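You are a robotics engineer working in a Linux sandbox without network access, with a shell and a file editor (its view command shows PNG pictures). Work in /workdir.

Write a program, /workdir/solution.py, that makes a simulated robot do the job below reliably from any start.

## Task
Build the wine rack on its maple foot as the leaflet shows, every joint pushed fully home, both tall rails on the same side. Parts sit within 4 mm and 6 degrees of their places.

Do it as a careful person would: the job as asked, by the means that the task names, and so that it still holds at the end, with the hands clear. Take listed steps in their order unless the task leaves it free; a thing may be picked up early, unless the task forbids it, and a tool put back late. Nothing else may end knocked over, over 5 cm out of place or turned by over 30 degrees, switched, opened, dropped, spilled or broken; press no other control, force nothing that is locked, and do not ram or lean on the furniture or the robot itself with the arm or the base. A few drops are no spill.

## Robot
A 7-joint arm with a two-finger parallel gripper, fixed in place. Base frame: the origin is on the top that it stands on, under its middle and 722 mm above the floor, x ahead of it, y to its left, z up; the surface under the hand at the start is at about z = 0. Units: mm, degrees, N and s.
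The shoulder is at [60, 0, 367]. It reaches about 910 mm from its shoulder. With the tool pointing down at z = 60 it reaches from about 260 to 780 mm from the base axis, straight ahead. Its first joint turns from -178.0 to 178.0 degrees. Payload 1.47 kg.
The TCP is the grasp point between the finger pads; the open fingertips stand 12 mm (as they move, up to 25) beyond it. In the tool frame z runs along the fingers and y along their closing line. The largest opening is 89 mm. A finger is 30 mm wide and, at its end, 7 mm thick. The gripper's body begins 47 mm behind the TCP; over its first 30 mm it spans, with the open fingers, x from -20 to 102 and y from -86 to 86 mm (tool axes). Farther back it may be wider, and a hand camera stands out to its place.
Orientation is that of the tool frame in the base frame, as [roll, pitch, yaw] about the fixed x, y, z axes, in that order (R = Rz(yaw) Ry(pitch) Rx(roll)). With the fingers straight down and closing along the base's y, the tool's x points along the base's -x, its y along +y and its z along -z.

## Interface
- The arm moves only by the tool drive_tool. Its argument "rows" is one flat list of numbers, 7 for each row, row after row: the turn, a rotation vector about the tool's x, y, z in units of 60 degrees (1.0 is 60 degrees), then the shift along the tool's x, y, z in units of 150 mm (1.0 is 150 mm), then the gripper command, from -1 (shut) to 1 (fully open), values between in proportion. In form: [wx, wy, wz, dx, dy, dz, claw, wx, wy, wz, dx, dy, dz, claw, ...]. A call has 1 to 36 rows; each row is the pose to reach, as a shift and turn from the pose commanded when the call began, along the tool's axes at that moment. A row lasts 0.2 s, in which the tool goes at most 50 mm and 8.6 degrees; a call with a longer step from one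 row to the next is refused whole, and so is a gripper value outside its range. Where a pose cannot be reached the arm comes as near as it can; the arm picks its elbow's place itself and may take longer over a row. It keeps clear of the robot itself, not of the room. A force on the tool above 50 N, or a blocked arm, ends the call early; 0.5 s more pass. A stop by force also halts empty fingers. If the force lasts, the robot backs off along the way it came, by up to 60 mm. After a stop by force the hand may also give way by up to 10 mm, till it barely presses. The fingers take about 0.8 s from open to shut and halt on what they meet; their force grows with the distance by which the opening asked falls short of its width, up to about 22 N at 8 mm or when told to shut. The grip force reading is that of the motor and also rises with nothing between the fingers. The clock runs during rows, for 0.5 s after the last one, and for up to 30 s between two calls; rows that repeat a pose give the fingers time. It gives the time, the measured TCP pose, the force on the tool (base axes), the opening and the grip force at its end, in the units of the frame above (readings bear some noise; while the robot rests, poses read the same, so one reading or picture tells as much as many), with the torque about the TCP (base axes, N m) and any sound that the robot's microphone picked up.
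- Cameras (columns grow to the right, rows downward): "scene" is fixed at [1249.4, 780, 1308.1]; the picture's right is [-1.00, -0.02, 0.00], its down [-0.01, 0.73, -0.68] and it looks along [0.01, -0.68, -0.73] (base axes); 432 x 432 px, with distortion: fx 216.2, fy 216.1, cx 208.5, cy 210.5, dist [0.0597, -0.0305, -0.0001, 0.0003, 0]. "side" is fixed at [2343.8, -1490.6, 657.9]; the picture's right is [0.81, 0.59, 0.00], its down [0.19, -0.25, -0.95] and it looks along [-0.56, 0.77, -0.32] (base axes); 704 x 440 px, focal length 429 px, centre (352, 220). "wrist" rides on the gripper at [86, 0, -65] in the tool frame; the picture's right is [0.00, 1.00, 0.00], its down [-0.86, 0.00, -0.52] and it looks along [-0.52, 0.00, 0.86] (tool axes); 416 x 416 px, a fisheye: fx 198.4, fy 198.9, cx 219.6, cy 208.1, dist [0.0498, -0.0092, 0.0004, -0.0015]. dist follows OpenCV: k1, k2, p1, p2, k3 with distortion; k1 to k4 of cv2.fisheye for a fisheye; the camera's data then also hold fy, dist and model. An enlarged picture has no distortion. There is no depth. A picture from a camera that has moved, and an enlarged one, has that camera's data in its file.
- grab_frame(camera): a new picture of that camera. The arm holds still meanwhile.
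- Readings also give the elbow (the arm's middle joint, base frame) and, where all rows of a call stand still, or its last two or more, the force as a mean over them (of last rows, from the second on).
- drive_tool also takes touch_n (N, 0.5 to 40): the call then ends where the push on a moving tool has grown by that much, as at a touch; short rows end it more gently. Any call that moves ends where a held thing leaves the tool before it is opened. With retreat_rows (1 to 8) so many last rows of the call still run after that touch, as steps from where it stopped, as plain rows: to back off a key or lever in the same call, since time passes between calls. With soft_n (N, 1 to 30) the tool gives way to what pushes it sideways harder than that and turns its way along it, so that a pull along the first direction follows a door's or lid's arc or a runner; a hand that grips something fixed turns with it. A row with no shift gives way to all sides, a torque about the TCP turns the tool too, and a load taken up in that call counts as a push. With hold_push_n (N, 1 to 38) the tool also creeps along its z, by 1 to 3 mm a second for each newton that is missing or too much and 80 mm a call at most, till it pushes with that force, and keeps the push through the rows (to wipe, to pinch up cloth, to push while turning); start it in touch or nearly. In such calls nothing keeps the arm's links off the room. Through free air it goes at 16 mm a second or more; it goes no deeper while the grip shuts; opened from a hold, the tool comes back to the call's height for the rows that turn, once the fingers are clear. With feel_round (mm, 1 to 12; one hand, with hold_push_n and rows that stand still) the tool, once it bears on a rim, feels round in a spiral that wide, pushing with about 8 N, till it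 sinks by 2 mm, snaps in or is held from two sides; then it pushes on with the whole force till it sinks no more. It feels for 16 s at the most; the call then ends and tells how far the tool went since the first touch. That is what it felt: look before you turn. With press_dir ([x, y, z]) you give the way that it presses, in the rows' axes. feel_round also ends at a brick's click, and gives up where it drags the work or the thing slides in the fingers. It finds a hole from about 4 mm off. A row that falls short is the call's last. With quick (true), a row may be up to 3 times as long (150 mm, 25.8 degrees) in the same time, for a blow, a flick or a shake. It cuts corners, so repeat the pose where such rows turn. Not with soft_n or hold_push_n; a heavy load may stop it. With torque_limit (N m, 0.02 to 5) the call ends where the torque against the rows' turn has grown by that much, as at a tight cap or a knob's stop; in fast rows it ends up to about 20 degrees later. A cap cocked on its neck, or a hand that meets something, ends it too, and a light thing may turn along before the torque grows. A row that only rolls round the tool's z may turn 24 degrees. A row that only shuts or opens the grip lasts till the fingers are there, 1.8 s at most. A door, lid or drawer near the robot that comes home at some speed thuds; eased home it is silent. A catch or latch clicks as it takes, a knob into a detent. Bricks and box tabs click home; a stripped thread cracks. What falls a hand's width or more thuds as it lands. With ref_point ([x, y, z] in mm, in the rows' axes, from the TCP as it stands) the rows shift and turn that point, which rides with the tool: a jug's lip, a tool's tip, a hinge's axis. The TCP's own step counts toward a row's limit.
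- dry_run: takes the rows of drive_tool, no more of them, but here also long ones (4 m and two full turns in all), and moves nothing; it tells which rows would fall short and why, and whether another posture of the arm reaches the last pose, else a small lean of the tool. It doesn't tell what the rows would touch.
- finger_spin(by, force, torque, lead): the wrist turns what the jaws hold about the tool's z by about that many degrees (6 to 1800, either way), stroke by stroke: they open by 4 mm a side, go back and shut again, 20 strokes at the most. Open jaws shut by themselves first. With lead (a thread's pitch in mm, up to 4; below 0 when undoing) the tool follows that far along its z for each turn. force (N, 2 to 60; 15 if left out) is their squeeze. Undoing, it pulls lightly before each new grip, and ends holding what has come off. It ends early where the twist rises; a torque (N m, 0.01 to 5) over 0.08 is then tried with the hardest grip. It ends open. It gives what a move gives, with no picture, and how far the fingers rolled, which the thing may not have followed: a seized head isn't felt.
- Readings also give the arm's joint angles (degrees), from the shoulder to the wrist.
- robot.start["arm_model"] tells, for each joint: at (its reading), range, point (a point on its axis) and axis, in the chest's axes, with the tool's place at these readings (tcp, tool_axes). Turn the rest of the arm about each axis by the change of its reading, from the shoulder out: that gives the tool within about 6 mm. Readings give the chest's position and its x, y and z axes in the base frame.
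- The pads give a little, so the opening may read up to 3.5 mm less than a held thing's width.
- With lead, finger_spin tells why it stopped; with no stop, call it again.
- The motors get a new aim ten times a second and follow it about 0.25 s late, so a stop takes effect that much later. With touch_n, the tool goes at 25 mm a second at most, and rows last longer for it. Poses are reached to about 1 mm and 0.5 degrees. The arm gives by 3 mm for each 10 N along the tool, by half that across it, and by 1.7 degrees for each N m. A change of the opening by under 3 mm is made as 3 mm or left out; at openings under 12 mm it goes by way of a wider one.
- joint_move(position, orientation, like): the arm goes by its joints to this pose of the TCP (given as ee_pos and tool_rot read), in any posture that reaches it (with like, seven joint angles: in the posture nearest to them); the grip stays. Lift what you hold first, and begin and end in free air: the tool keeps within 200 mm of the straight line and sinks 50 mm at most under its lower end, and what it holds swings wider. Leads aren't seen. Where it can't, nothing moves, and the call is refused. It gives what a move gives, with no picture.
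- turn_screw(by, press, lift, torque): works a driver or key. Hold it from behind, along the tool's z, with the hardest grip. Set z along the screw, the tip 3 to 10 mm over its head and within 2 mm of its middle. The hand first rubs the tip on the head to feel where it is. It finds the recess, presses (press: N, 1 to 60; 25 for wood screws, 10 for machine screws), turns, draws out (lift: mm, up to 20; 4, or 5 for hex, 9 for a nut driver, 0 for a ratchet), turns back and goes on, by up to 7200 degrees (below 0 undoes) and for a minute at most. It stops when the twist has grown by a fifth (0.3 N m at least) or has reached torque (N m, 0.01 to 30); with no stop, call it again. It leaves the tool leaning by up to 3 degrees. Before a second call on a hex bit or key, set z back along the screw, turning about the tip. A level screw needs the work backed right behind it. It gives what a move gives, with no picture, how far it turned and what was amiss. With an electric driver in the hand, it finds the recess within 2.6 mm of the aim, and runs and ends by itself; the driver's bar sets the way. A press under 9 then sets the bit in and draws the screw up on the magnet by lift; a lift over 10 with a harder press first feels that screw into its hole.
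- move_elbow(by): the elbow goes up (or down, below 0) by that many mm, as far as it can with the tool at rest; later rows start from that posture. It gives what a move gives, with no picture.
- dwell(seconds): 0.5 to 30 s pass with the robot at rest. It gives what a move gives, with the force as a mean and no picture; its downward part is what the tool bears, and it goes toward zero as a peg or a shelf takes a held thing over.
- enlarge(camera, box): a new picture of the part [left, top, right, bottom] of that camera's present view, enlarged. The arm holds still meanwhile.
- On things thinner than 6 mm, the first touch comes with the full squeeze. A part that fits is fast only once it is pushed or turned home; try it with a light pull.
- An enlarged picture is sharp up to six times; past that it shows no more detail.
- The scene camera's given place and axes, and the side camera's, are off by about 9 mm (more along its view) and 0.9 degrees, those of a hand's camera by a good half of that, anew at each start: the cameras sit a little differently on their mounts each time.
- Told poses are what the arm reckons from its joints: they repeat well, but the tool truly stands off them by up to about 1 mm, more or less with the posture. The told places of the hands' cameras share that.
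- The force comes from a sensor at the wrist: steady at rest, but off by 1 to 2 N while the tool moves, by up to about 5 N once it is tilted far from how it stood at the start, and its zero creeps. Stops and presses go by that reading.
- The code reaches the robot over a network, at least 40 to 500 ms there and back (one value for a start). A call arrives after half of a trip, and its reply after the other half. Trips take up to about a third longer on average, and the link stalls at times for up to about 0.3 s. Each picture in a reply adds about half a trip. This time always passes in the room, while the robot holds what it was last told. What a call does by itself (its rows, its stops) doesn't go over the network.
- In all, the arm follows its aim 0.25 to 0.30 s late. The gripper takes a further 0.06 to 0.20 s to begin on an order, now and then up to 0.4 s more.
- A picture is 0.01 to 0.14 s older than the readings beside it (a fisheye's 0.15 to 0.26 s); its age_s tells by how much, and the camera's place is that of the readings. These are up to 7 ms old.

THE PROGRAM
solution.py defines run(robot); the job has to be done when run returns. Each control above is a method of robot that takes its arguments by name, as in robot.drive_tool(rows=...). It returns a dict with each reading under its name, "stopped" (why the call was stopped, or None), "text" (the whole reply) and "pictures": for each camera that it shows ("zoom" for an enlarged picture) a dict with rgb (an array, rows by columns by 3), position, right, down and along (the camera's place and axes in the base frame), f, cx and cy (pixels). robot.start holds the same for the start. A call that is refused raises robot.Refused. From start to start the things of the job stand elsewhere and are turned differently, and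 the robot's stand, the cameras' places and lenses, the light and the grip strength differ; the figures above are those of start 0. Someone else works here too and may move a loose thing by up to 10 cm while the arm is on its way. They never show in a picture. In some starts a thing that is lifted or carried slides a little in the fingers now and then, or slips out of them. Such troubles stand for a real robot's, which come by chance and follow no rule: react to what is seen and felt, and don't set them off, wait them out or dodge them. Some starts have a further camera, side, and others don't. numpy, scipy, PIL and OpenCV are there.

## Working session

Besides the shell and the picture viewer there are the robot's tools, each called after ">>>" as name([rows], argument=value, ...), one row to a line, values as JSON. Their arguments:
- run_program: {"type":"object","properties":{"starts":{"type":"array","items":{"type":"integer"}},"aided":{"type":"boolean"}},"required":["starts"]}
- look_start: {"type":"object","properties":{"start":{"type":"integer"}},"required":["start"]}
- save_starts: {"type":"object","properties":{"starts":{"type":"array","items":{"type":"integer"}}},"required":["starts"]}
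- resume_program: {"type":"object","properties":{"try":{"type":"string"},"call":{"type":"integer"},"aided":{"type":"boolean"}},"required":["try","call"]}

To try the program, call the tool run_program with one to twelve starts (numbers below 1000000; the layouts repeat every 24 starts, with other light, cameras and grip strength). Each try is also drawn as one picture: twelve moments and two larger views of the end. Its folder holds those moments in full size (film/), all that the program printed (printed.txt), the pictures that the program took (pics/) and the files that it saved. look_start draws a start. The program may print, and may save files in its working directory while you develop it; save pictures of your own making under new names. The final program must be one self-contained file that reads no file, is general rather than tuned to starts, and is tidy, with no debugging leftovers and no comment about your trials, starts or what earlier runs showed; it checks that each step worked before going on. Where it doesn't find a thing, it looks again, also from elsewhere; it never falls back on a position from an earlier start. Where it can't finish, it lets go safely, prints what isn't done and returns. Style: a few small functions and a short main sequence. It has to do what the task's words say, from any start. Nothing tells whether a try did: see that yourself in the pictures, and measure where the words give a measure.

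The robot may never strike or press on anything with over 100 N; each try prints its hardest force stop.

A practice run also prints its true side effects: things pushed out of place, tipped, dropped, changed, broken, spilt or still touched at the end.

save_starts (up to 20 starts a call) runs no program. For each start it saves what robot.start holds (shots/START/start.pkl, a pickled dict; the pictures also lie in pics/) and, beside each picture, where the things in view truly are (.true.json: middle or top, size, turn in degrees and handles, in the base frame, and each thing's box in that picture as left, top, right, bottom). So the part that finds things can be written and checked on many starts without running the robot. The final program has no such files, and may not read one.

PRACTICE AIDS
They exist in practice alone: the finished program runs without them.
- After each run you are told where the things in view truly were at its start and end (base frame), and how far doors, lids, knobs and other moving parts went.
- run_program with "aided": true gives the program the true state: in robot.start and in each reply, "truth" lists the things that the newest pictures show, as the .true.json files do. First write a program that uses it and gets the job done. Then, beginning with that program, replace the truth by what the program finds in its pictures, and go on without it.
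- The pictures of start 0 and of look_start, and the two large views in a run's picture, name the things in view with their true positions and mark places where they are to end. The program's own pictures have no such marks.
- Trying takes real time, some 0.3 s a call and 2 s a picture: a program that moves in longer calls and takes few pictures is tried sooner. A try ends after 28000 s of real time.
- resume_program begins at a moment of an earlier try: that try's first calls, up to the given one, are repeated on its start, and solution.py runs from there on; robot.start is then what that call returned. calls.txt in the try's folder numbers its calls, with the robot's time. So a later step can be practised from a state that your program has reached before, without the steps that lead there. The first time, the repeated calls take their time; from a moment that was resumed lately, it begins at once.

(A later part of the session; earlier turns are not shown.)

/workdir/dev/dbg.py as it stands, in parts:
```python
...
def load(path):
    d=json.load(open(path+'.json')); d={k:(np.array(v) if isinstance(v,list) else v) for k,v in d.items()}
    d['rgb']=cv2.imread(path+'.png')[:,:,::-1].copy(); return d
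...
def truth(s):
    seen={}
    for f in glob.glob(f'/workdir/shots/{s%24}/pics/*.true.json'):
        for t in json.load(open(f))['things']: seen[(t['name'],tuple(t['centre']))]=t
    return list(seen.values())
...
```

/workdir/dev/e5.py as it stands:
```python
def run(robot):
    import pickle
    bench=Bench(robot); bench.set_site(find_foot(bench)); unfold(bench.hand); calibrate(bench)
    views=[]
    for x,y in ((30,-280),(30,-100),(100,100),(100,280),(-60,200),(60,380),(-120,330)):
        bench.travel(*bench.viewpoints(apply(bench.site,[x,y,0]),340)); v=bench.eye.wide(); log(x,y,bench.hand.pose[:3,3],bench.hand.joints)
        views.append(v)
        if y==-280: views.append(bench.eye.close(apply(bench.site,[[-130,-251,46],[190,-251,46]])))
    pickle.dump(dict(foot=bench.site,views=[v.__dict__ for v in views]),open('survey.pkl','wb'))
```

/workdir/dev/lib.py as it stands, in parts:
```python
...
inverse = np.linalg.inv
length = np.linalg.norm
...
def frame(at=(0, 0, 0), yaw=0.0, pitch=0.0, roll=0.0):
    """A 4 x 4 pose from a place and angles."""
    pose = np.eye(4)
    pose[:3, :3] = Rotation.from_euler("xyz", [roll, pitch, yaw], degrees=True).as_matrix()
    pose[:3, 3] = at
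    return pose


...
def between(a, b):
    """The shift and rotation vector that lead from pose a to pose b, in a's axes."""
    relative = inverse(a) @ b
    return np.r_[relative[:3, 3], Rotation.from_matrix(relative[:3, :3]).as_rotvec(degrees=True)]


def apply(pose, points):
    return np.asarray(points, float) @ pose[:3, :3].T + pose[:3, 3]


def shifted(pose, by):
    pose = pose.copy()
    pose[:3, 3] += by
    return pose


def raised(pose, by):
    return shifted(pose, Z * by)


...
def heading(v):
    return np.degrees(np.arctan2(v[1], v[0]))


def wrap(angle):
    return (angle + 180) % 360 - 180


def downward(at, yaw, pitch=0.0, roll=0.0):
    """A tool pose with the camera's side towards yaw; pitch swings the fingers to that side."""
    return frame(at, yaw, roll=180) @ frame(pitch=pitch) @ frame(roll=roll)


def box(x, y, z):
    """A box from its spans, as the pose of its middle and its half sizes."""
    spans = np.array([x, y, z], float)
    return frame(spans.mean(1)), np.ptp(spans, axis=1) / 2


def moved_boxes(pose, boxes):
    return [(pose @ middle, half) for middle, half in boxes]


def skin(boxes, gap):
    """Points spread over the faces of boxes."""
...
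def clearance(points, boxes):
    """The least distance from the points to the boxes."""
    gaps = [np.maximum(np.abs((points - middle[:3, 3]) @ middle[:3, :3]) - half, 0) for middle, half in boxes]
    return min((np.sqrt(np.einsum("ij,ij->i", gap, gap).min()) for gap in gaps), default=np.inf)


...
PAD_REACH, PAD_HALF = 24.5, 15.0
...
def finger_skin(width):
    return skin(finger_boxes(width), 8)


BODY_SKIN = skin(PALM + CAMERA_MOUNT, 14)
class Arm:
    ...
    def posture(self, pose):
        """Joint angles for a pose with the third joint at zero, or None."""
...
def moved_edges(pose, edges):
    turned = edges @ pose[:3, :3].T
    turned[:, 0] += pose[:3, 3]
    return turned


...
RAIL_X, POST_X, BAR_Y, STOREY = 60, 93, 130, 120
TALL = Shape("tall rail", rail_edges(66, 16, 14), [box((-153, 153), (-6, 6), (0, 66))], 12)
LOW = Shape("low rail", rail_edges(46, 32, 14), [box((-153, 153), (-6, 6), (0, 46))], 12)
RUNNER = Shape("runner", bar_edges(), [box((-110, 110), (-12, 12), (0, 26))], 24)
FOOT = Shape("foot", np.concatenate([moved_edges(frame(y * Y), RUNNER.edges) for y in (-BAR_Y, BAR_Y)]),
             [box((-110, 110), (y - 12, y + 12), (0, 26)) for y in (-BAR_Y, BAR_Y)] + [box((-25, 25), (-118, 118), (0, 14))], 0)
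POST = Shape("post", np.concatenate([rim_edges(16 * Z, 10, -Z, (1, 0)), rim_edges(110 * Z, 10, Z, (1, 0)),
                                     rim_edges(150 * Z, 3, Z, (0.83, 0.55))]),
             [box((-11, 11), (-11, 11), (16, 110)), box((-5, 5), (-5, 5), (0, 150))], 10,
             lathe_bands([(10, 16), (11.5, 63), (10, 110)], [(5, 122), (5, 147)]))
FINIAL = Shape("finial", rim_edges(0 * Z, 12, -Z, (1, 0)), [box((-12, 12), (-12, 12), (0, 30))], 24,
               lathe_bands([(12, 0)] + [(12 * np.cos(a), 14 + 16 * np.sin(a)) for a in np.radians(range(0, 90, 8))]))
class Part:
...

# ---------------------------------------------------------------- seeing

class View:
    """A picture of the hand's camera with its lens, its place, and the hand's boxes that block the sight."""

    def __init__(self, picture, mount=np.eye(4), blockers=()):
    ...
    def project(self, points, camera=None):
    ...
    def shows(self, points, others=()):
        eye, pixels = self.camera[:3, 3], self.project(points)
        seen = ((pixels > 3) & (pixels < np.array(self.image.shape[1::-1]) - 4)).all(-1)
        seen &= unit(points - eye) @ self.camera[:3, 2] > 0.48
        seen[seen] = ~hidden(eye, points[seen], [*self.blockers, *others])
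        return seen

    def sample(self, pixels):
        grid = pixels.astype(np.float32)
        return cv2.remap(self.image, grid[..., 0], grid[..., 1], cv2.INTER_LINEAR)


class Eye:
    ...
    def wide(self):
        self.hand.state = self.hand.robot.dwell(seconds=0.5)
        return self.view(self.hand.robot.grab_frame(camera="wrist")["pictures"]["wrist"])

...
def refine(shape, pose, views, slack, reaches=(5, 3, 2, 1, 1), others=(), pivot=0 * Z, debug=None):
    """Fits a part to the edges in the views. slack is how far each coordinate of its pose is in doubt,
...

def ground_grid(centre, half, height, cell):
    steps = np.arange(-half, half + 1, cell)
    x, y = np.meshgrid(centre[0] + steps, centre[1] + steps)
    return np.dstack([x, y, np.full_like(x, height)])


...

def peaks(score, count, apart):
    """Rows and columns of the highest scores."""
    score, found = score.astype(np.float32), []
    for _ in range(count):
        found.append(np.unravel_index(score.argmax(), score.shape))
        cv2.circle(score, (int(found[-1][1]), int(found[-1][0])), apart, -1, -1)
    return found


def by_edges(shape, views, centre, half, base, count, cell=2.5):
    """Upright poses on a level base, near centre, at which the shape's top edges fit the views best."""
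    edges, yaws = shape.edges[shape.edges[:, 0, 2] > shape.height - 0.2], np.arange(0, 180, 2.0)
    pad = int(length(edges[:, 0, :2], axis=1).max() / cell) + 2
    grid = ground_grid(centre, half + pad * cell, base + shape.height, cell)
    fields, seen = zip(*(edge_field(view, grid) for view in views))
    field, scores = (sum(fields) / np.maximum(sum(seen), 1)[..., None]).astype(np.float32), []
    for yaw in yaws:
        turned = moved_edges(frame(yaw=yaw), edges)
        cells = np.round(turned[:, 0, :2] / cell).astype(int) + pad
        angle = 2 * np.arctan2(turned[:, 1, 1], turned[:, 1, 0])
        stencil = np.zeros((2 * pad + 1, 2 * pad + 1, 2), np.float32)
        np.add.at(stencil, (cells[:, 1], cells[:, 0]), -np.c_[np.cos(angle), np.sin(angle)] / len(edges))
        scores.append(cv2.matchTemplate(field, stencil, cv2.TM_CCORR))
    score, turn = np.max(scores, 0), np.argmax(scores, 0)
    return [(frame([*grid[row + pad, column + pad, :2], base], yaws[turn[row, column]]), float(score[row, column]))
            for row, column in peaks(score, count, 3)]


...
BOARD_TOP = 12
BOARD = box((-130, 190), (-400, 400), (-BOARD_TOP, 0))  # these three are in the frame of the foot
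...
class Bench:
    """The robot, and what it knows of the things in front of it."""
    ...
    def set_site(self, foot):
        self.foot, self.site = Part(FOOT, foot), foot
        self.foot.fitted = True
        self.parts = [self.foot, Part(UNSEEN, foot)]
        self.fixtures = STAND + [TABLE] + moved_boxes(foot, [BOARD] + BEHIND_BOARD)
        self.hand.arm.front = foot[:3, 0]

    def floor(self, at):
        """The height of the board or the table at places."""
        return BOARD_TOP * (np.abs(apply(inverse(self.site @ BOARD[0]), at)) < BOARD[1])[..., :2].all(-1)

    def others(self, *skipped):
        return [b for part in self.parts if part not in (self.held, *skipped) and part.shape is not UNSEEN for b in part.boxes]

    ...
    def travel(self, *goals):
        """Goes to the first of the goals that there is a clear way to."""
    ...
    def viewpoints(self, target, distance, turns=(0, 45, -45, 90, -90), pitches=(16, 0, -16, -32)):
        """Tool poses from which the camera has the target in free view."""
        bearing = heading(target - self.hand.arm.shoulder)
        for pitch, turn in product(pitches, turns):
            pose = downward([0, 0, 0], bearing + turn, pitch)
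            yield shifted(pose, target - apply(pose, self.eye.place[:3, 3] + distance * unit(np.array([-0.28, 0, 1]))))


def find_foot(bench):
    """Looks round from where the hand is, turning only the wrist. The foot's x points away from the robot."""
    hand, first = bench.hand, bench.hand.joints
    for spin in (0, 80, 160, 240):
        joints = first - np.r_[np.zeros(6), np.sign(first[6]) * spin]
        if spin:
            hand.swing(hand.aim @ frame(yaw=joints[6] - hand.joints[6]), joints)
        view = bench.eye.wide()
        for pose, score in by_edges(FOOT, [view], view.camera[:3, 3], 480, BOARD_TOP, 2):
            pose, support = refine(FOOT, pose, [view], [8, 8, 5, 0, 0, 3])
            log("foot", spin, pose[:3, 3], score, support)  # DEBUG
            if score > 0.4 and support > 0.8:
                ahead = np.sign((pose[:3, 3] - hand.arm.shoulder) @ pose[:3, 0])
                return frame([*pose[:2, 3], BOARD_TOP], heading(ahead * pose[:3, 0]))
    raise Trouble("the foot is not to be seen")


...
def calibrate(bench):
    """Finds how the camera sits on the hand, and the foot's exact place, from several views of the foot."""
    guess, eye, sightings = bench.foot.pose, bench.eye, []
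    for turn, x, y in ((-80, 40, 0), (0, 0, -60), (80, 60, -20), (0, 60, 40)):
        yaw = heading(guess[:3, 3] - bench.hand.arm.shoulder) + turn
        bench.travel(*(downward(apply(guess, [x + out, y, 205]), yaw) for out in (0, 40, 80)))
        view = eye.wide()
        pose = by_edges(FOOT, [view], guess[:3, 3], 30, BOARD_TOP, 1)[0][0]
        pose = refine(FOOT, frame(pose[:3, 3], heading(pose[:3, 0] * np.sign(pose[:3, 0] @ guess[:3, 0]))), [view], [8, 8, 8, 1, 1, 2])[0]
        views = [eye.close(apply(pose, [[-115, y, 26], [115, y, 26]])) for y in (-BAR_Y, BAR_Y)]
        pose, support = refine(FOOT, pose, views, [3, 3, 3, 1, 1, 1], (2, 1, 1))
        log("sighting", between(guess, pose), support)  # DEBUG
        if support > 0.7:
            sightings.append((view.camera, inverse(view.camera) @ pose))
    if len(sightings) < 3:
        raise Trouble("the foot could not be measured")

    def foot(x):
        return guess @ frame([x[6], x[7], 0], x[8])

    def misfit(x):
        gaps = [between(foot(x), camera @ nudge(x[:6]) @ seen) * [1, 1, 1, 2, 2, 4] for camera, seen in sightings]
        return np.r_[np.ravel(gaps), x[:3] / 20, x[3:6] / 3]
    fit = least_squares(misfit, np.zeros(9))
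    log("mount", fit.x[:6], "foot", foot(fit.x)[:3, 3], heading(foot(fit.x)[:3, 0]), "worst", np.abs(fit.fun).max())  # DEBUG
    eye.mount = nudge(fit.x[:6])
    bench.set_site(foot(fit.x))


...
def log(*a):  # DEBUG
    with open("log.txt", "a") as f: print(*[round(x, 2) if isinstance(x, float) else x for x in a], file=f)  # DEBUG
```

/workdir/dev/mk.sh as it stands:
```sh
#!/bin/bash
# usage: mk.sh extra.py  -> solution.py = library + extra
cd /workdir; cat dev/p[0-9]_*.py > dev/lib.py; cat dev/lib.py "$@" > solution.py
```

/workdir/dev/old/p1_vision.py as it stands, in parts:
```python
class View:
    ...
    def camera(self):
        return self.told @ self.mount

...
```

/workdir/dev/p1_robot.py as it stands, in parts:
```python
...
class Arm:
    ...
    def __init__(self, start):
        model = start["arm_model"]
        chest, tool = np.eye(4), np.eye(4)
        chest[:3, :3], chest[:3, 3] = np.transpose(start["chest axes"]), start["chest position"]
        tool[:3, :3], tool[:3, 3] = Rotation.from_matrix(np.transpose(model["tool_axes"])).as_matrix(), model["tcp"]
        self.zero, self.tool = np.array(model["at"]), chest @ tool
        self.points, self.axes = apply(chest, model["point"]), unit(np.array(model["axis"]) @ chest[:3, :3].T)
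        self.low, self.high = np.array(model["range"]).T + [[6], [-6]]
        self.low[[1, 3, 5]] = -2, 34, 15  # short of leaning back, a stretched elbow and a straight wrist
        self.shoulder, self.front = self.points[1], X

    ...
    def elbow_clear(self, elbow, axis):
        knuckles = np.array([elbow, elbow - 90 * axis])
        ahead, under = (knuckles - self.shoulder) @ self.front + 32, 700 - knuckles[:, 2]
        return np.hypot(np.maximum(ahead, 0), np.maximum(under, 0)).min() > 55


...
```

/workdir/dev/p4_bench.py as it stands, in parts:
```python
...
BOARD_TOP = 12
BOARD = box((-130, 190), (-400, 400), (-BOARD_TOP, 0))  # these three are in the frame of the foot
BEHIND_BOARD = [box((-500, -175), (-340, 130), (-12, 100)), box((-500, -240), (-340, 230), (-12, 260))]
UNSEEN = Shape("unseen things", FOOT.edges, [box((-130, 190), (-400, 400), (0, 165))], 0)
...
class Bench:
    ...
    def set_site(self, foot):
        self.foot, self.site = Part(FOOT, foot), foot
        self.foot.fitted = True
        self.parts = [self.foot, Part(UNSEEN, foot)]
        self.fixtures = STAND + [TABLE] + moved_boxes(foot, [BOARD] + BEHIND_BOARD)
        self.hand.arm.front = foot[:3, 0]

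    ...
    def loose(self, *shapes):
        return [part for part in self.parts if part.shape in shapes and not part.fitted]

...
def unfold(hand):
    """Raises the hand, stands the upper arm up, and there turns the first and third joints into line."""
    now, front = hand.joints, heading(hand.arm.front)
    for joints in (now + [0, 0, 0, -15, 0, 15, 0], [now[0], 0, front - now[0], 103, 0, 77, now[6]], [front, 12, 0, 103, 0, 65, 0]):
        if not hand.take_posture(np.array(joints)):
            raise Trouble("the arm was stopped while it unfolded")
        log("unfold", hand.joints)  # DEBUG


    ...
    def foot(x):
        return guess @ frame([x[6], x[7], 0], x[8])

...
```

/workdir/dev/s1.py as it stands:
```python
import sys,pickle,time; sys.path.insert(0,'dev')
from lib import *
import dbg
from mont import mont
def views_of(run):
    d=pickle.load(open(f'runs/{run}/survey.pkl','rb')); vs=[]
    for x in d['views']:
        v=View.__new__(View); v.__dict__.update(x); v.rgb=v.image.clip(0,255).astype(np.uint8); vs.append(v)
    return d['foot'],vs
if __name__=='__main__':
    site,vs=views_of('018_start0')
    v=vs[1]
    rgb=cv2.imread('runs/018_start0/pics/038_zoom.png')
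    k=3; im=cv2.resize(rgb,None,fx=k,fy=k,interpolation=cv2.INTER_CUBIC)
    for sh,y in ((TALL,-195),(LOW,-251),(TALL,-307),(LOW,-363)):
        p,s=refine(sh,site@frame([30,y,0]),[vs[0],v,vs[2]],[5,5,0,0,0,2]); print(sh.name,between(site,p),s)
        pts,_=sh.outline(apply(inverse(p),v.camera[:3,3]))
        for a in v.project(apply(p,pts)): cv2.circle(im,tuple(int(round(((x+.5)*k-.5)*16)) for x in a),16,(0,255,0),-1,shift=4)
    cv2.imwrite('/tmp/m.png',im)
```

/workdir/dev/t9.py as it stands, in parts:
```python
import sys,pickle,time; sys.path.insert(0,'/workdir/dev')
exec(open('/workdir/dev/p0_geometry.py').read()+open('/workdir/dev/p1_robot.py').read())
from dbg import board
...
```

```bash
cd /workdir; python3 - <<'E'
s=open('dev/p3_vision.py').read()
i=s.index('def ground_grid'); j=s.index('def peaks')
s=s[:i]+'''def level_grid(area, height, border=0):
    """Points at one height over an area, which is a box, and over a border of so many cells round it."""
    middle, half = area
    x, y = np.meshgrid(*(CELL * np.arange(-n, n + 1) for n in (half[:2] / CELL).astype(int) + border))
    return apply(middle, np.dstack([x, y, np.full_like(x, height - middle[2, 3])]))


def edge_field(view, grid):
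    """The directions of the edges in a view, laid onto a level grid as doubled angles, and what it shows of it."""
    image, seen = cv2.GaussianBlur(view.sample(view.project(grid)), (0, 0), 0.6), view.covers(grid)
    gx, gy = (cv2.Sobel(image, cv2.CV_32F, k, 1 - k) / 8 for k in (1, 0))
    xx, yy, xy = (gx * gx).sum(2), (gy * gy).sum(2), (gx * gy).sum(2)
    field = np.dstack([xx - yy, 2 * xy]) / (xx + yy + 0.6 * (image.mean(2) + 20))[..., None]
    return cv2.GaussianBlur(field * seen[..., None], (0, 0), 0.7), seen


'''+s[j:]
i=s.index('def by_edges')
s=s[:i]+'''def by_edges(shape, views, area, base, count):
    """Upright poses on a level base at which the shape's top edges fit the views best, with their scores."""
    edges, yaws = shape.edges[shape.edges[:, 0, 2] > shape.height - 0.2], np.arange(0, 180, 2.0)
    pad = int(length(edges[:, 0, :2], axis=1).max() / CELL) + 2
    grid = level_grid(area, base + shape.height, pad)
    fields, seen = zip(*(edge_field(view, grid) for view in views))
    field, scores = (sum(fields) / np.maximum(sum(seen), 1)[..., None]).astype(np.float32), []
    for yaw in yaws:
        turned = moved_edges(frame(yaw=yaw), edges)
        cells = np.round(turned[:, 0, :2] / CELL).astype(int) + pad
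        angle = 2 * np.arctan2(turned[:, 1, 1], turned[:, 1, 0])
        stencil = np.zeros((2 * pad + 1, 2 * pad + 1, 2), np.float32)
        np.add.at(stencil, (cells[:, 1], cells[:, 0]), -np.c_[np.cos(angle), np.sin(angle)] / len(edges))
        scores.append(cv2.matchTemplate(field, stencil, cv2.TM_CCORR))
    score, yaw = np.max(scores, 0), yaws[np.argmax(scores, 0)] + heading(area[0][:3, 0])
    return [(frame([*grid[row + pad, column + pad, :2], base], yaw[row, column]), float(score[row, column]))
            for row, column in peaks(score, count, 3)]


def by_colour(views, ground, heights, hue, others, count):
    """Places on the ground above which all views show a colour, given as a range of green over red."""
    votes, seen = 0, 0
    for view, height in product(views, heights):
        points = ground + Z * height
        colour, shown = view.sample(view.project(points)) + 1, view.covers(points, others)
        ratio = colour[..., 1] / colour[..., 0]
        votes, seen = votes + shown * (hue[0] < ratio) * (ratio < hue[1]), seen + shown
    share = votes / (seen + 0.5 * len(heights))
    score = cv2.GaussianBlur(share, (0, 0), 1.5) - 0.5 * cv2.GaussianBlur(share, (0, 0), 8)
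    return [ground[cell] for cell in peaks(score, count, 8) if score[cell] > 0.35]
'''
s=s.replace('''    def sample(self, pixels):''','''    def covers(self, grid, others=()):
        """What it shows of a grid, judged at every third point."""
        coarse = self.shows(grid[1::3, 1::3], others).astype(np.uint8)
        return cv2.resize(coarse, grid.shape[1::-1], interpolation=cv2.INTER_NEAREST)

    def sample(self, pixels):''')
s=s.replace('''# ---------------------------------------------------------------- seeing
''','''# ---------------------------------------------------------------- seeing

CELL = 2.5

''')
open('dev/p3_vision.py','w').write(s)
s=open('dev/p4_bench.py').read()
s=s.replace('by_edges(FOOT, [view], view.camera[:3, 3], 480, BOARD_TOP, 2)','by_edges(FOOT, [view], around(view.camera[:3, 3], 480), BOARD_TOP, 2)')
s=s.replace('by_edges(FOOT, [view], guess[:3, 3], 30, BOARD_TOP, 1)','by_edges(FOOT, [view], around(guess[:3, 3], 30), BOARD_TOP, 1)')
open('dev/p4_bench.py','w').write(s)
s=open('dev/p0_geometry.py').read()
s=s.replace('''def moved_boxes(''','''def around(at, half):
    return frame(at), np.full(3, float(half))


def moved_boxes(''')
open('dev/p0_geometry.py','w').write(s)
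E
cat > dev/p5_survey.py <<'E'
# ---------------------------------------------------------------- finding the loose parts

KIT = {TALL: 2, LOW: 2, RUNNER: 2, POST: 4, FINIAL: 4}
STATIONS = ((30, -280), (30, -100), (100, 100), (100, 280), (-60, 200), (60, 380), (-120, 330))
SEARCHED = box((-290, 310), (-470, 480), (0, 0))
RED, WALNUT = (0.0, 0.5), (0.48, 0.78)


def lying(shape, at, yaw):
    """A turned part on its side, with its middle above a place on the ground and its top towards yaw."""
    return frame(at + Z * shape.bands[:, 0].max(), yaw, pitch=90) @ frame(-Z * shape.height / 2)


def slack_of(shape, pose, shift, turn):
    """How a part that rests on level ground can differ from a pose."""
    if shape.bands is None:
        return [shift, shift, 0, 0, 0, turn]
    return [shift, shift, 0, 0, 0, 0] if pose[2, 2] > 0.9 else [0.5, shift, shift, 10 * turn, 2, 0]


def best_fit(shape, poses, views, others=()):
    """The best of several guesses at a resting part's pose, refined, and its support."""
    fits = [refine(shape, pose, views, slack_of(shape, pose, 4, 2), others=others, pivot=Z * shape.height / 2)
            for pose in poses]
    return max(fits, key=lambda fit: fit[1])


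def finial_poses(at):
    return [frame(at)] + [lying(FINIAL, at, yaw) for yaw in range(0, 360, 45)]


def missing(bench, shape):
    return KIT[shape] - sum(part.shape is shape for part in bench.parts)


def admit(bench, sightings, least):
    """Adds the best supported sightings that do not lie inside a known part."""
    for shape, pose, support in sorted(sightings, key=lambda sighting: -sighting[2]):
        core = apply(pose, np.outer([-0.5, -0.25, 0, 0.25, 0.5], X * shape.skin[:, 0].max()) + Z * shape.height * 0.7)
        if support > least and missing(bench, shape) and clearance(core, bench.others()) > 2:
            bench.parts.append(Part(shape, pose))
            log("seen", shape.name, between(bench.site, pose), pose[:3, 3], support)  # DEBUG


def identify(bench, views):
    """Finds the parts that are not known yet in the views."""
    area, board = moved_boxes(bench.site, [SEARCHED, BOARD])
    for base in (BOARD_TOP, 0):
        admit(bench, [(shape, *best_fit(shape, [pose], views, bench.others())) for shape in (TALL, LOW, RUNNER)
                      if missing(bench, shape) for pose, _ in by_edges(shape, views, area, base, 5)], 0.76)
    if missing(bench, POST):
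        places = by_colour(views, level_grid(board, BOARD_TOP + 2), (70, 95, 120, 140), WALNUT, bench.others(), 6)
        admit(bench, [(POST, *best_fit(POST, [frame(at)], views, bench.others())) for at in places], 0.6)
    ground = level_grid(area, 0)
    ground[..., 2] = bench.floor(ground)
    places = by_colour(views, ground, (13,), RED, bench.others(), 6)
    admit(bench, [(FINIAL, *best_fit(FINIAL, finial_poses(at), views, bench.others())) for at in places], 0.55)


def survey(bench):
    """Looks over the board from several sides, and forgets where the loose parts were before."""
    views = []
    for x, y in STATIONS:
        bench.travel(*bench.viewpoints(apply(bench.site, [x, y, 0]), 340))
        views.append(bench.eye.wide())
    import pickle; pickle.dump(dict(foot=bench.site,views=[v.__dict__ for v in views]),open('survey.pkl','wb'))  # DEBUG
    bench.parts = [part for part in bench.parts if part.fitted]
    identify(bench, views)


E
dev/mk.sh dev/e5.py
cat > dev/fake.py <<'E'
from s1 import *
import lib
lib.log=lambda *a: print(*[round(x, 2) if isinstance(x, float) else x for x in a])
class FakeRobot:
    def __init__(s,n): s.start=pickle.load(open(f'/workdir/shots/{n%24}/start.pkl','rb'))
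    def dwell(s,**k): return s.start
    def grab_frame(s,**k): return s.start
def fake(n,site):
    b=Bench(FakeRobot(n)); b.set_site(site); return b
E
cat > dev/s3.py <<'E'
from fake import *
for s in (0,1,8,19):
    site,vs=views_of(f'018_start{s}'); vs=[v for v in vs if v.fisheye is not None]
    print('==',s); t=time.time(); b=fake(s,site); b.parts=[b.foot]; identify(b,vs); print(time.time()-t)
E
python3 dev/s3.py
```

```text
== 0
seen runner [ 30.55 247.16   0.     0.     0.     0.01] [ 375.3  -143.34   12.  ] 0.97
seen runner [  1.83 187.11   0.     0.     0.   178.75] [ 346.56 -203.38   12.  ] 0.96
seen tall rail [  30.26 -194.82    0.      0.      0.      0.05] [ 374.87 -585.32   12.  ] 0.94
seen low rail [  29.97 -250.2     0.      0.      0.     -0.04] [ 374.57 -640.69   12.  ] 0.9
seen tall rail [  30.13 -306.37    0.      0.      0.      0.04] [ 374.71 -696.87   12.  ] 0.9
seen low rail [  29.31 -362.12    0.      0.      0.      0.1 ] [ 373.87 -752.62   12.  ] 0.86
seen post [ 64.84 369.01   2.     0.     0.     0.02] [409.62 -21.5   14.  ] 0.87
seen post [ -5.17 369.17   2.     0.     0.     0.02] [339.62 -21.32  14.  ] 0.85
seen post [134.63 368.95   2.     0.     0.     0.02] [479.41 -21.57  14.  ] 0.84
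seen post [-75.2  368.07   2.     0.     0.     0.02] [269.59 -22.39  14.  ] 0.84
seen finial [-97.26 328.29   0.     0.     0.     0.02] [247.51 -62.16  12.  ] 0.95
seen finial [-195.75  284.84   -0.2    41.87   82.12  -42.24] [ 149.01 -105.59   11.8 ] 0.95
seen finial [110.78 306.     0.     0.     0.     0.02] [455.54 -84.52  12.  ] 0.93
seen finial [181.29 231.61   0.     0.     0.     0.02] [ 526.04 -158.93   12.  ] 0.87
10.681617975234985
== 1
seen runner [-16.9  201.68   0.     0.     0.   170.06] [363.78  98.01  12.  ] 0.97
seen runner [181.75  86.89   0.     0.     0.    81.92] [585.47 157.11  12.  ] 0.96
seen low rail [  58.36 -274.78    0.      0.      0.      0.  ] [ 753.63 -186.04   12.  ] 0.92
seen tall rail [  30.66 -195.01    0.      0.      0.      0.03] [ 677.68 -149.15   12.  ] 0.9
seen tall rail [  30.49 -306.66    0.      0.      0.      0.1 ] [ 756.43 -228.29   12.  ] 0.88
seen low rail [  31.23 -362.37    0.      0.      0.      0.14] [ 796.31 -267.2    12.  ] 0.84
seen post [135.42 368.72   2.     0.     0.   -44.95] [353.59 323.86  14.  ] 0.83
seen post [ 63.67 368.66   2.     0.     0.   -44.95] [302.85 273.12  14.  ] 0.81
seen post [-74.69 368.26   2.     0.     0.   -44.95] [205.21 175.09  14.  ] 0.77
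seen post [ -6.39 368.29   2.     0.     0.   -44.95] [253.52 223.37  14.  ] 0.75
seen finial [-78.82 271.21   0.     0.     0.   -44.95] [270.84 103.49  12.  ] 0.94
seen finial [ -6.06 304.77   0.     0.     0.   -44.95] [298.62 178.64  12.  ] 0.93
seen finial [-63.58 323.82   0.     0.     0.   -44.95] [244.46 151.49  12.  ] 0.93
seen finial [169.74 282.55   0.     0.     0.   -44.95] [438.75 287.1   12.  ] 0.89
9.623164892196655
== 8
seen runner [ 30.13 189.94   0.     0.     0.     0.02] [ 377.54 -199.94   12.  ] 0.97
seen runner [100.86 295.16   0.     0.     0.     5.32] [448.58 -94.92  12.  ] 0.97
seen low rail [  27.43 -279.87    0.      0.      0.     -0.21] [ 373.46 -669.74   12.  ] 0.95
seen tall rail [  30.59 -194.78    0.      0.      0.      0.03] [ 376.87 -584.65   12.  ] 0.89
seen tall rail [  30.47 -306.36    0.      0.      0.      0.07] [ 376.43 -696.23   12.  ] 0.87
seen low rail [  30.55 -362.88    0.      0.      0.      0.07] [ 376.34 -752.75   12.  ] 0.83
seen post [ 64.13 368.22   2.     0.     0.     0.17] [412.06 -21.76  14.  ] 0.9
seen post [-75.63 368.87   2.     0.     0.     0.17] [272.3 -20.7  14. ] 0.85
seen post [ -5.99 368.85   2.     0.     0.     0.17] [341.95 -20.92  14.  ] 0.85
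seen post [134.58 369.51   2.     0.     0.     0.17] [482.51 -20.68  14.  ] 0.83
seen finial [-85.49 293.78   0.     0.     0.     0.17] [262.22 -95.76  12.  ] 0.96
seen finial [170.19 131.55   0.     0.     0.     0.17] [ 517.42 -258.74   12.  ] 0.92
seen finial [-141.41  291.55  -12.      0.      0.      0.17] [206.3  -97.82   0.  ] 0.83
seen finial [  43.97  438.28    0.07  104.     38.02 -103.99] [392.1   48.36  12.07] 0.7
10.567707300186157
== 19
seen runner [ 30.25 189.95   0.     0.     0.    -0.02] [ 374.21 -150.42   12.  ] 0.97
seen tall rail [  30.59 -194.86    0.      0.      0.     -0.01] [ 374.07 -535.23   12.  ] 0.91
seen low rail [  30.86 -362.12    0.      0.      0.      0.08] [ 374.14 -702.48   12.  ] 0.9
seen tall rail [  30.71 -306.63    0.      0.      0.      0.03] [ 374.06 -647.     12.  ] 0.89
seen low rail [  29.68 -250.48    0.      0.      0.     -0.03] [ 373.1  -590.85   12.  ] 0.87
seen runner [209.21 194.44 -12.     0.     0.    88.15] [ 553.18 -146.15    0.  ] 0.96
seen post [134.88 368.97   2.     0.     0.     0.07] [479.06  28.47  14.  ] 0.86
seen post [ 63.93 368.82   2.     0.     0.     0.07] [408.12  28.41  14.  ] 0.83
seen post [ -6.04 368.74   2.     0.     0.     0.07] [338.14  28.42  14.  ] 0.81
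seen post [-75.2  367.66   2.     0.     0.     0.07] [268.99  27.43  14.  ] 0.8
seen finial [-80.85 254.58   0.     0.     0.     0.07] [263.2  -85.66  12.  ] 0.89
seen finial [104.91 275.23   0.     0.     0.     0.07] [448.99 -65.24  12.  ] 0.85
seen finial [114.52 225.49   0.     0.     0.     0.07] [ 458.53 -114.99   12.  ] 0.83
seen finial [165.01  18.27   0.     0.     0.     0.07] [ 508.76 -322.27   12.  ] 0.81
11.753564357757568
```

```bash
cd /workdir; cat > dev/p6_handling.py <<'E'
# ---------------------------------------------------------------- planning grips

BACK, LIFT = 55, 22
ENTRY = {TALL: 26, LOW: 26, RUNNER: 40, POST: 16, FINIAL: 14}  # how far above its seat a part begins to engage
HOVER = {TALL: 85, LOW: 85, RUNNER: 65, POST: 40, FINIAL: 40}


class Slot:
    """A place in the rack, given by points on the parts in other slots."""

    def __init__(self, shape, *anchors):
        self.shape, self.anchors, self.part = shape, anchors, None

    @property
    def seat(self):
        points = [apply(slot.part.pose, point) for slot, point in self.anchors]
        return frame(np.mean(points, 0), heading(points[-1] - points[0]))


def backed(tool, by):
    return tool @ frame(-Z * by)


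def pinch(x, low, pitch=0, roll=0):
    """The tool in a part's frame: it closes along y at x, with the lowest corner of its pads at the height low."""
    tool = downward([0, 0, 0], 0, pitch, roll)
    spot = apply(tool, [-np.clip(pitch / 3, -7, 7), 0, PAD_REACH - 8])
    corners = apply(tool, [[side * PAD_HALF, 0, PAD_REACH] for side in (-1, 1)])
    return shifted(tool, [x - spot[0], -spot[1], low - corners[:, 2].min()])


def grips(shape):
    """Ways to hold an upright part, the best first."""
    if shape is POST:
        return [pinch(0, 115, pitch) for pitch in (0, -15, 15, -30, 30, -45, 45)]
    if shape is FINIAL:
        return [pinch(0, 3, pitch) for pitch in (0, -15, 15, -25, 25, -35, 35, 45, 55)]
    if shape is RUNNER:
        return [pinch(x, 4, pitch) for x, pitch in product((0, 25, -25), (0, -15, 15, -30, 30))]
    return [pinch(x, shape.height - deep, pitch, roll) for roll, (x, pitch), deep in product(
        (0, 10, -10, 20, -20), ((0, 0), (0, 15), (0, -15), (0, 35), (-42, 35), (42, 0), (-42, 0)), (36, 28, 20))]


def twins(bench, shape, pose, grip):
    """The tool poses at which a grip holds a part alike, those that turn the wrist least first."""
    bearing = heading(pose[:3, 3] - bench.hand.arm.shoulder)
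    tools = [pose @ frame(yaw=yaw) @ grip for yaw in range(0, 360, 180 if shape.bands is None else 15)]
    return sorted(tools, key=lambda tool: abs(wrap(heading(tool[:3, 0]) - bearing)))


def room_for(bench, part, poses):
    """The widest of some openings with which the hand is free at all the poses, if the arm reaches them."""
    obstacles = bench.obstacles(part)

    def free(points):
        return all(clearance(apply(pose, points), obstacles) > 2 for pose in poses)
    opening = free(BODY_SKIN) and next((w for w in part.shape.width + np.array([16, 10, 6]) if free(finger_skin(w))), 0)
    return opening if opening and all(bench.hand.arm.posture(pose) is not None for pose in poses) else 0


def way_in(bench, part, tools):
    """The first of the tool poses at which the part can be taken, and the opening for it."""
    for tool in tools:
        if opening := room_for(bench, part, [tool, backed(tool, BACK), backed(raised(tool, LIFT), BACK)]):
            return tool, opening
    return None


def way_out(bench, part, tools):
    """The first of the tool poses at which the part can be set down, and the opening for it."""
    for tool in tools:
        if opening := room_for(bench, part, [tool, raised(tool, HOVER[part.shape]), backed(tool, BACK)]):
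            return tool, opening
    return None


def level(grip):
    """The grip as it is once the pads have turned the part square to them."""
    closing = grip[:3, 1] * np.sign(grip[1, 1])
    return frame(roll=-np.degrees(np.arcsin(closing[2]))) @ grip


def plan(bench, part, seat):
    """How to take an upright part and how to bring it to its seat, or None."""
    for grip in grips(part.shape):
        taking = way_in(bench, part, twins(bench, part.shape, part.pose, grip))
        leaving = taking and way_out(bench, part, twins(bench, part.shape, seat, level(grip)))
        if leaving:
            return grip, taking, leaving
    return None


def leaflet(foot):
    """The slots in the order of the leaflet's steps. The tall rails go on the side away from the robot."""
    base = Slot(FOOT)
    base.part = foot
    sides, ends = ((TALL, RAIL_X), (LOW, -RAIL_X)), (-BAR_Y, BAR_Y)
    lower = [Slot(shape, *((base, [x, y, 0]) for y in ends)) for shape, x in sides]
    posts = {(x, y): Slot(POST, (base, [x, y, 10])) for x in (POST_X, -POST_X) for y in ends}
    runners = [Slot(RUNNER, *((posts[x, y], [0, 0, 110]) for x in (-POST_X, POST_X))) for y in ends]
    upper = [Slot(shape, *((runner, [x, 0, 0]) for runner in runners)) for shape, x in sides]
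    finials = [Slot(FINIAL, (runner, [x, 0, 26])) for x in (POST_X, -POST_X) for runner in runners]
    return [*lower, *posts.values(), *runners, *upper, *finials]


E
python3 - <<'E'
s=open('/workdir/dev/p4_bench.py').read()
s=s.replace('''BOARD = box((-130, 190), (-400, 400), (-BOARD_TOP, 0))  # these three are in the frame of the foot
''','''BOARD = box((-130, 190), (-400, 400), (-BOARD_TOP, 0))  # these four are in the frame of the foot
POST_HOLDER = box((-97, 157), (351, 385), (0, 18))
''').replace("[BOARD] + BEHIND_BOARD","[BOARD, POST_HOLDER] + BEHIND_BOARD")
open('/workdir/dev/p4_bench.py','w').write(s)
E
dev/mk.sh dev/e5.py
cat > dev/s4.py <<'E'
from fake import *
import sys
SH={'tall':TALL,'low':LOW,'runner':RUNNER,'post':POST,'finial':FINIAL}
def scene(s):
    c,yaw,R=dbg.board(s); site=frame([*(c+R@[-30,0]),12],yaw); b=fake(s,site); b.parts=[b.foot]
    for t in dbg.truth(s):
        sh=next((v for k,v in SH.items() if k in t['name'].split()),None)
        if sh is None: continue
        at=np.array(t['centre'])-Z*sh.height/2
        if sh is FINIAL and t['centre'][2]==12: pose=lying(sh,at*[1,1,0],t['yaw'])
        else: pose=frame(at,t['yaw']+(90 if sh is RUNNER else 0))
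        b.parts.append(Part(sh,pose))
    return b
def desc(b,g):
    grip,(t1,o1),(t2,o2)=g
    e=Rotation.from_matrix((frame(roll=180)@grip)[:3,:3]).as_euler('XYZ',degrees=True)
    return f"p{e[1]:.0f} r{e[0]:.0f} x{grip[0,3]:.0f} z{grip[2,3]:.0f} o{o1}/{o2} j7 {b.hand.arm.posture(t1)[6]:.0f}/{b.hand.arm.posture(t2)[6]:.0f}"
if __name__=='__main__':
  for s in map(int,sys.argv[1:]):
    b=scene(s); t=time.time(); out=[]
    for slot in leaflet(b.foot):
        for part in sorted(b.loose(slot.shape),key=lambda p:-length(p.middle[:2])):
            g=plan(b,part,slot.seat) if part.upright else None
            if g: break
        else:
            out.append(f"NONE {slot.shape.name} {[(p.middle.round(),p.upright) for p in b.loose(slot.shape)]}")
            part=Part(slot.shape,slot.seat); b.parts.append(part); part.fitted=True; slot.part=part; continue
        d=desc(b,g)
        if not d.startswith(('p0 r0','p-0 r0','p0 r-0','p-0 r-0')) or 'o28/28' not in d and slot.shape in (TALL,LOW): out.append(slot.shape.name+str(part.middle[:2].round())+' '+d)
        part.pose=slot.seat; part.fitted=True; slot.part=part
    print(s,round(time.time()-t,1),*out,sep='\n   ')
E
python3 dev/s4.py 0 1 5 19
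```

```text
0
   7.9
   tall rail[ 375. -697.] p35 r-0 x-46 z59 o28/28 j7 -98/140
   low rail[ 375. -753.] p33 r-24 x-3 z37 o28/28 j7 -100/150
   post[410. -22.] p-15 r-0 x-1 z143 o26/26 j7 -2/-3
   post[340. -22.] p-30 r-0 x2 z144 o26/26 j7 -2/15
   post[270. -22.] p-45 r-0 x7 z143 o26/26 j7 -2/3
   runner[ 375. -143.] p-15 r-0 x-1 z32 o40/40 j7 -12/-49
   NONE runner [(array([ 346., -203.,   25.]), np.True_)]
   tall rail[ 375. -585.] p0 r10 x0 z54 o28/28 j7 -65/42
   low rail[ 375. -641.] p15 r-0 x1 z38 o28/28 j7 -79/-158
   finial[249. -63.] p-35 r-0 x4 z32 o40/40 j7 -4/-21
   NONE finial [(array([ 156., -116.,   12.]), np.False_)]
   NONE finial [(array([ 156., -116.,   12.]), np.False_)]
1
   7.9
   tall rail[ 758. -228.] p15 r-0 x1 z58 o22/28 j7 -75/85
   low rail[ 798. -267.] p34 r-12 x-4 z38 o28/28 j7 -98/156
   post[305. 274.] p-15 r-0 x-1 z143 o26/26 j7 2/1
   post[256. 225.] p-30 r-0 x2 z144 o26/26 j7 2/-4
   post[206. 175.] p-45 r-0 x7 z143 o26/26 j7 2/-0
   runner[365.  99.] p-15 r-0 x24 z32 o40/40 j7 -8/-23
   tall rail[ 679. -148.] p0 r10 x0 z54 o28/28 j7 -63/47
   low rail[ 755. -185.] p35 r-0 x-4 z39 o28/28 j7 -103/-161
   finial[300. 180.] p-15 r-0 x-1 z31 o40/40 j7 3/-21
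   finial[274. 105.] p-25 r-0 x1 z32 o40/30 j7 1/-26
   finial[247. 153.] p-35 r-0 x4 z32 o34/40 j7 8/-14
5
   6.1
   low rail[ 727. -197.] p35 r-0 x-4 z39 o28/28 j7 -108/-165
   post[235. 345.] p-15 r-0 x-1 z143 o26/26 j7 2/-1
   post[185. 296.] p-30 r-0 x2 z144 o26/26 j7 3/-1
   post[136. 246.] p-45 r-0 x7 z143 o26/26 j7 -1/0
   runner[336. 195.] p-15 r-0 x-26 z32 o40/40 j7 -4/-39
   runner[296. 235.] p-30 r-0 x2 z33 o40/40 j7 -0/-10
   tall rail[608. -78.] p-15 r10 x-1 z57 o28/28 j7 -47/44
   low rail[ 648. -117.] p35 r-0 x-46 z39 o28/28 j7 -128/-160
   finial[419. 337.] p-15 r-0 x-1 z31 o40/40 j7 1/-12
   finial[313. 430.] p-25 r-0 x1 z32 o40/30 j7 4/-20
   finial[457. 255.] p45 r-0 x-7 z31 o40/30 j7 155/165
19
   7.5
   low rail[ 375. -703.] p-15 r10 x-1 z37 o28/28 j7 105/21
   post[410.  28.] p-15 r-0 x-1 z143 o26/26 j7 3/1
   post[340.  28.] p-30 r-0 x2 z144 o26/26 j7 3/5
   post[270.  28.] p-45 r-0 x7 z143 o26/26 j7 -2/-1
   runner[ 375. -150.] p-30 r-0 x2 z33 o40/40 j7 12/-39
   NONE runner [(array([ 554., -146.,   13.]), np.True_)]
   tall rail[ 375. -535.] p0 r10 x0 z54 o28/28 j7 -64/46
   low rail[ 375. -591.] p35 r-0 x-4 z39 o28/28 j7 -113/-162
   finial[ 459. -114.] p-15 r-0 x-1 z31 o40/40 j7 8/-21
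   finial[450. -64.] p-15 r-0 x-1 z31 o40/40 j7 -2/-41
   NONE finial [(array([266., -86.,  27.]), np.True_)]
```

```bash
cd /workdir; python3 - <<'E'
s=open('/workdir/dev/p1_robot.py').read()
s=s.replace("self.shoulder, self.front = self.points[1], X","self.shoulder, self.shelf = self.points[1], frame([0, 0, 700])")
s=s.replace('''        knuckles = np.array([elbow, elbow - 90 * axis])
        ahead, under = (knuckles - self.shoulder) @ self.front + 32, 700 - knuckles[:, 2]
        return np.hypot(np.maximum(ahead, 0), np.maximum(under, 0)).min() > 55''','''        """Whether the elbow stays ahead of the shelf's lower front edge, or under it."""
        ahead, _, above = apply(inverse(self.shelf), [elbow, elbow - 90 * axis]).T
        return (np.hypot(np.maximum(ahead, 0), np.minimum(above, 0)) > [55, 48]).all()''')
open('/workdir/dev/p1_robot.py','w').write(s)
s=open('/workdir/dev/p4_bench.py').read()
s=s.replace("self.hand.arm.front = foot[:3, 0]","self.hand.arm.shelf = foot @ frame(SHELF_EDGE)")
s=s.replace("heading(hand.arm.front)","heading(hand.arm.shelf[:3, 0])")
s=s.replace("POST_HOLDER = ","SHELF_EDGE = (-335, 0, 688)\nPOST_HOLDER = ").replace("these four","these five")
open('/workdir/dev/p4_bench.py','w').write(s)
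s=open('/workdir/dev/p6_handling.py').read()
s=s.replace("return [pinch(x, 4, pitch) for x, pitch in product((0, 25, -25), (0, -15, 15, -30, 30))]","return [pinch(x, low, pitch) for low, x, pitch in product((4, 14), (0, 25, -25), (0, -15, 15, -30, 30))]")
open('/workdir/dev/p6_handling.py','w').write(s)
s=open('/workdir/dev/s4.py').read()
s=s.replace("key=lambda p:-length(p.middle[:2])","key=lambda p:length(p.middle-apply(b.site,[200,0,0]))")
s=s.replace('''if not d.startswith(('p0 r0','p-0 r0','p0 r-0','p-0 r-0')) or 'o28/28' not in d and slot.shape in (TALL,LOW): out''','''if len(sys.argv)<6 and not d.startswith(('p0 r0','p-0 r0','p0 r-0','p-0 r-0')): out''')
s=s.replace('''            out.append(f"NONE''','''            if any(p.upright for p in b.loose(slot.shape)): out.append(f"NONE''')
open('/workdir/dev/s4.py','w').write(s)
E
dev/mk.sh dev/e5.py; python3 dev/s4.py 0 1 5 19;  (python3 dev/s4.py 2 3 4 6 7 8 9 10 11 12 > /tmp/o1 & python3 dev/s4.py 13 14 15 16 17 18 20 21 22 23 >/tmp/o2; wait; cat /tmp/o1 /tmp/o2 | tr -d '\n' | sed 's/array//g; s/np.True_/U/g; s/np.False_/L/g')
```

```text
0
   7.0
   post[410. -22.] p-15 r-0 x-1 z143 o26/26 j7 -2/-3
   post[340. -22.] p-30 r-0 x2 z144 o26/26 j7 -2/15
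   post[270. -22.] p-45 r-0 x7 z143 o26/26 j7 -2/3
   runner[ 346. -203.] p-15 r-0 x-1 z32 o40/40 j7 -16/-49
   runner[ 375. -143.] p-15 r-0 x-1 z32 o40/40 j7 -12/-29
   tall rail[ 375. -697.] p35 r-0 x-46 z59 o28/28 j7 -98/-152
   low rail[ 375. -753.] p33 r-24 x-3 z37 o28/28 j7 -100/-156
   finial[249. -63.] p-35 r-0 x4 z32 o40/40 j7 -4/-21
1
   7.9
   low rail[ 755. -185.] p0 r10 x0 z50 o22/28 j7 126/36
   post[305. 274.] p-15 r-0 x-1 z143 o26/26 j7 2/1
   post[256. 225.] p-30 r-0 x2 z144 o26/26 j7 2/-4
   post[206. 175.] p-45 r-0 x7 z143 o26/26 j7 2/-0
   runner[365.  99.] p-15 r-0 x24 z32 o40/40 j7 -8/-23
   tall rail[ 758. -228.] p15 r-0 x1 z58 o28/28 j7 -75/68
   low rail[ 798. -267.] p34 r-12 x-4 z38 o28/28 j7 -98/-158
   finial[300. 180.] p-15 r-0 x-1 z31 o40/40 j7 3/-21
   finial[274. 105.] p-25 r-0 x1 z32 o40/30 j7 1/-26
   finial[247. 153.] p-35 r-0 x4 z32 o34/40 j7 8/-14
5
   5.7
   low rail[ 648. -117.] p15 r-0 x1 z46 o28/28 j7 -83/-158
   post[235. 345.] p-15 r-0 x-1 z143 o26/26 j7 2/-1
   post[185. 296.] p-30 r-0 x2 z144 o26/26 j7 3/-1
   post[136. 246.] p-45 r-0 x7 z143 o26/26 j7 -1/0
   runner[336. 195.] p-15 r-0 x-26 z32 o40/40 j7 -4/-39
   runner[296. 235.] p-30 r-0 x2 z33 o40/40 j7 -0/-10
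   tall rail[ 687. -157.] p15 r-0 x1 z58 o28/28 j7 -80/-139
   low rail[ 727. -197.] p35 r-0 x-46 z39 o28/28 j7 -112/-160
   finial[457. 255.] p-15 r-0 x-1 z31 o40/40 j7 2/-12
   finial[419. 337.] p-15 r-0 x-1 z31 o40/40 j7 1/-34
   finial[313. 430.] p45 r-0 x-7 z31 o40/30 j7 167/165
19
   7.0
   post[410.  28.] p-15 r-0 x-1 z143 o26/26 j7 3/1
   post[340.  28.] p-30 r-0 x2 z144 o26/26 j7 3/5
   post[270.  28.] p-45 r-0 x7 z143 o26/26 j7 -2/-1
   runner[ 375. -150.] p-30 r-0 x2 z33 o40/40 j7 12/-18
   low rail[ 375. -703.] p34 r-12 x-4 z38 o28/28 j7 -103/-159
   finial[ 459. -114.] p-15 r-0 x-1 z31 o40/40 j7 8/-21
   finial[450. -64.] p-15 r-0 x-1 z31 o40/40 j7 -2/-41
   finial[266. -86.] p-35 r-0 x4 z32 o40/40 j7 -1/-14
2   9.0   NONE finial [(([281.,  22.,  15.]), U)]3   8.54   10.0   NONE finial [(([547., -11.,  15.]), U)]6   7.47   7.2   NONE finial [(([305., -21.,  15.]), U)]8   9.7   NONE low rail [(([ 372., -670.,   35.]), U), (([ 375., -753.,   35.]), U)]9   7.810   7.211   7.812   8.913   7.614   11.9   NONE finial [(([ 549., -238.,   15.]), U), (([ 201., -234.,   15.]), U)]   NONE finial [(([ 549., -238.,   15.]), U), (([ 201., -234.,   15.]), U)]15   7.516   8.717   7.618   6.520   6.621   7.822   8.223   6.5
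```

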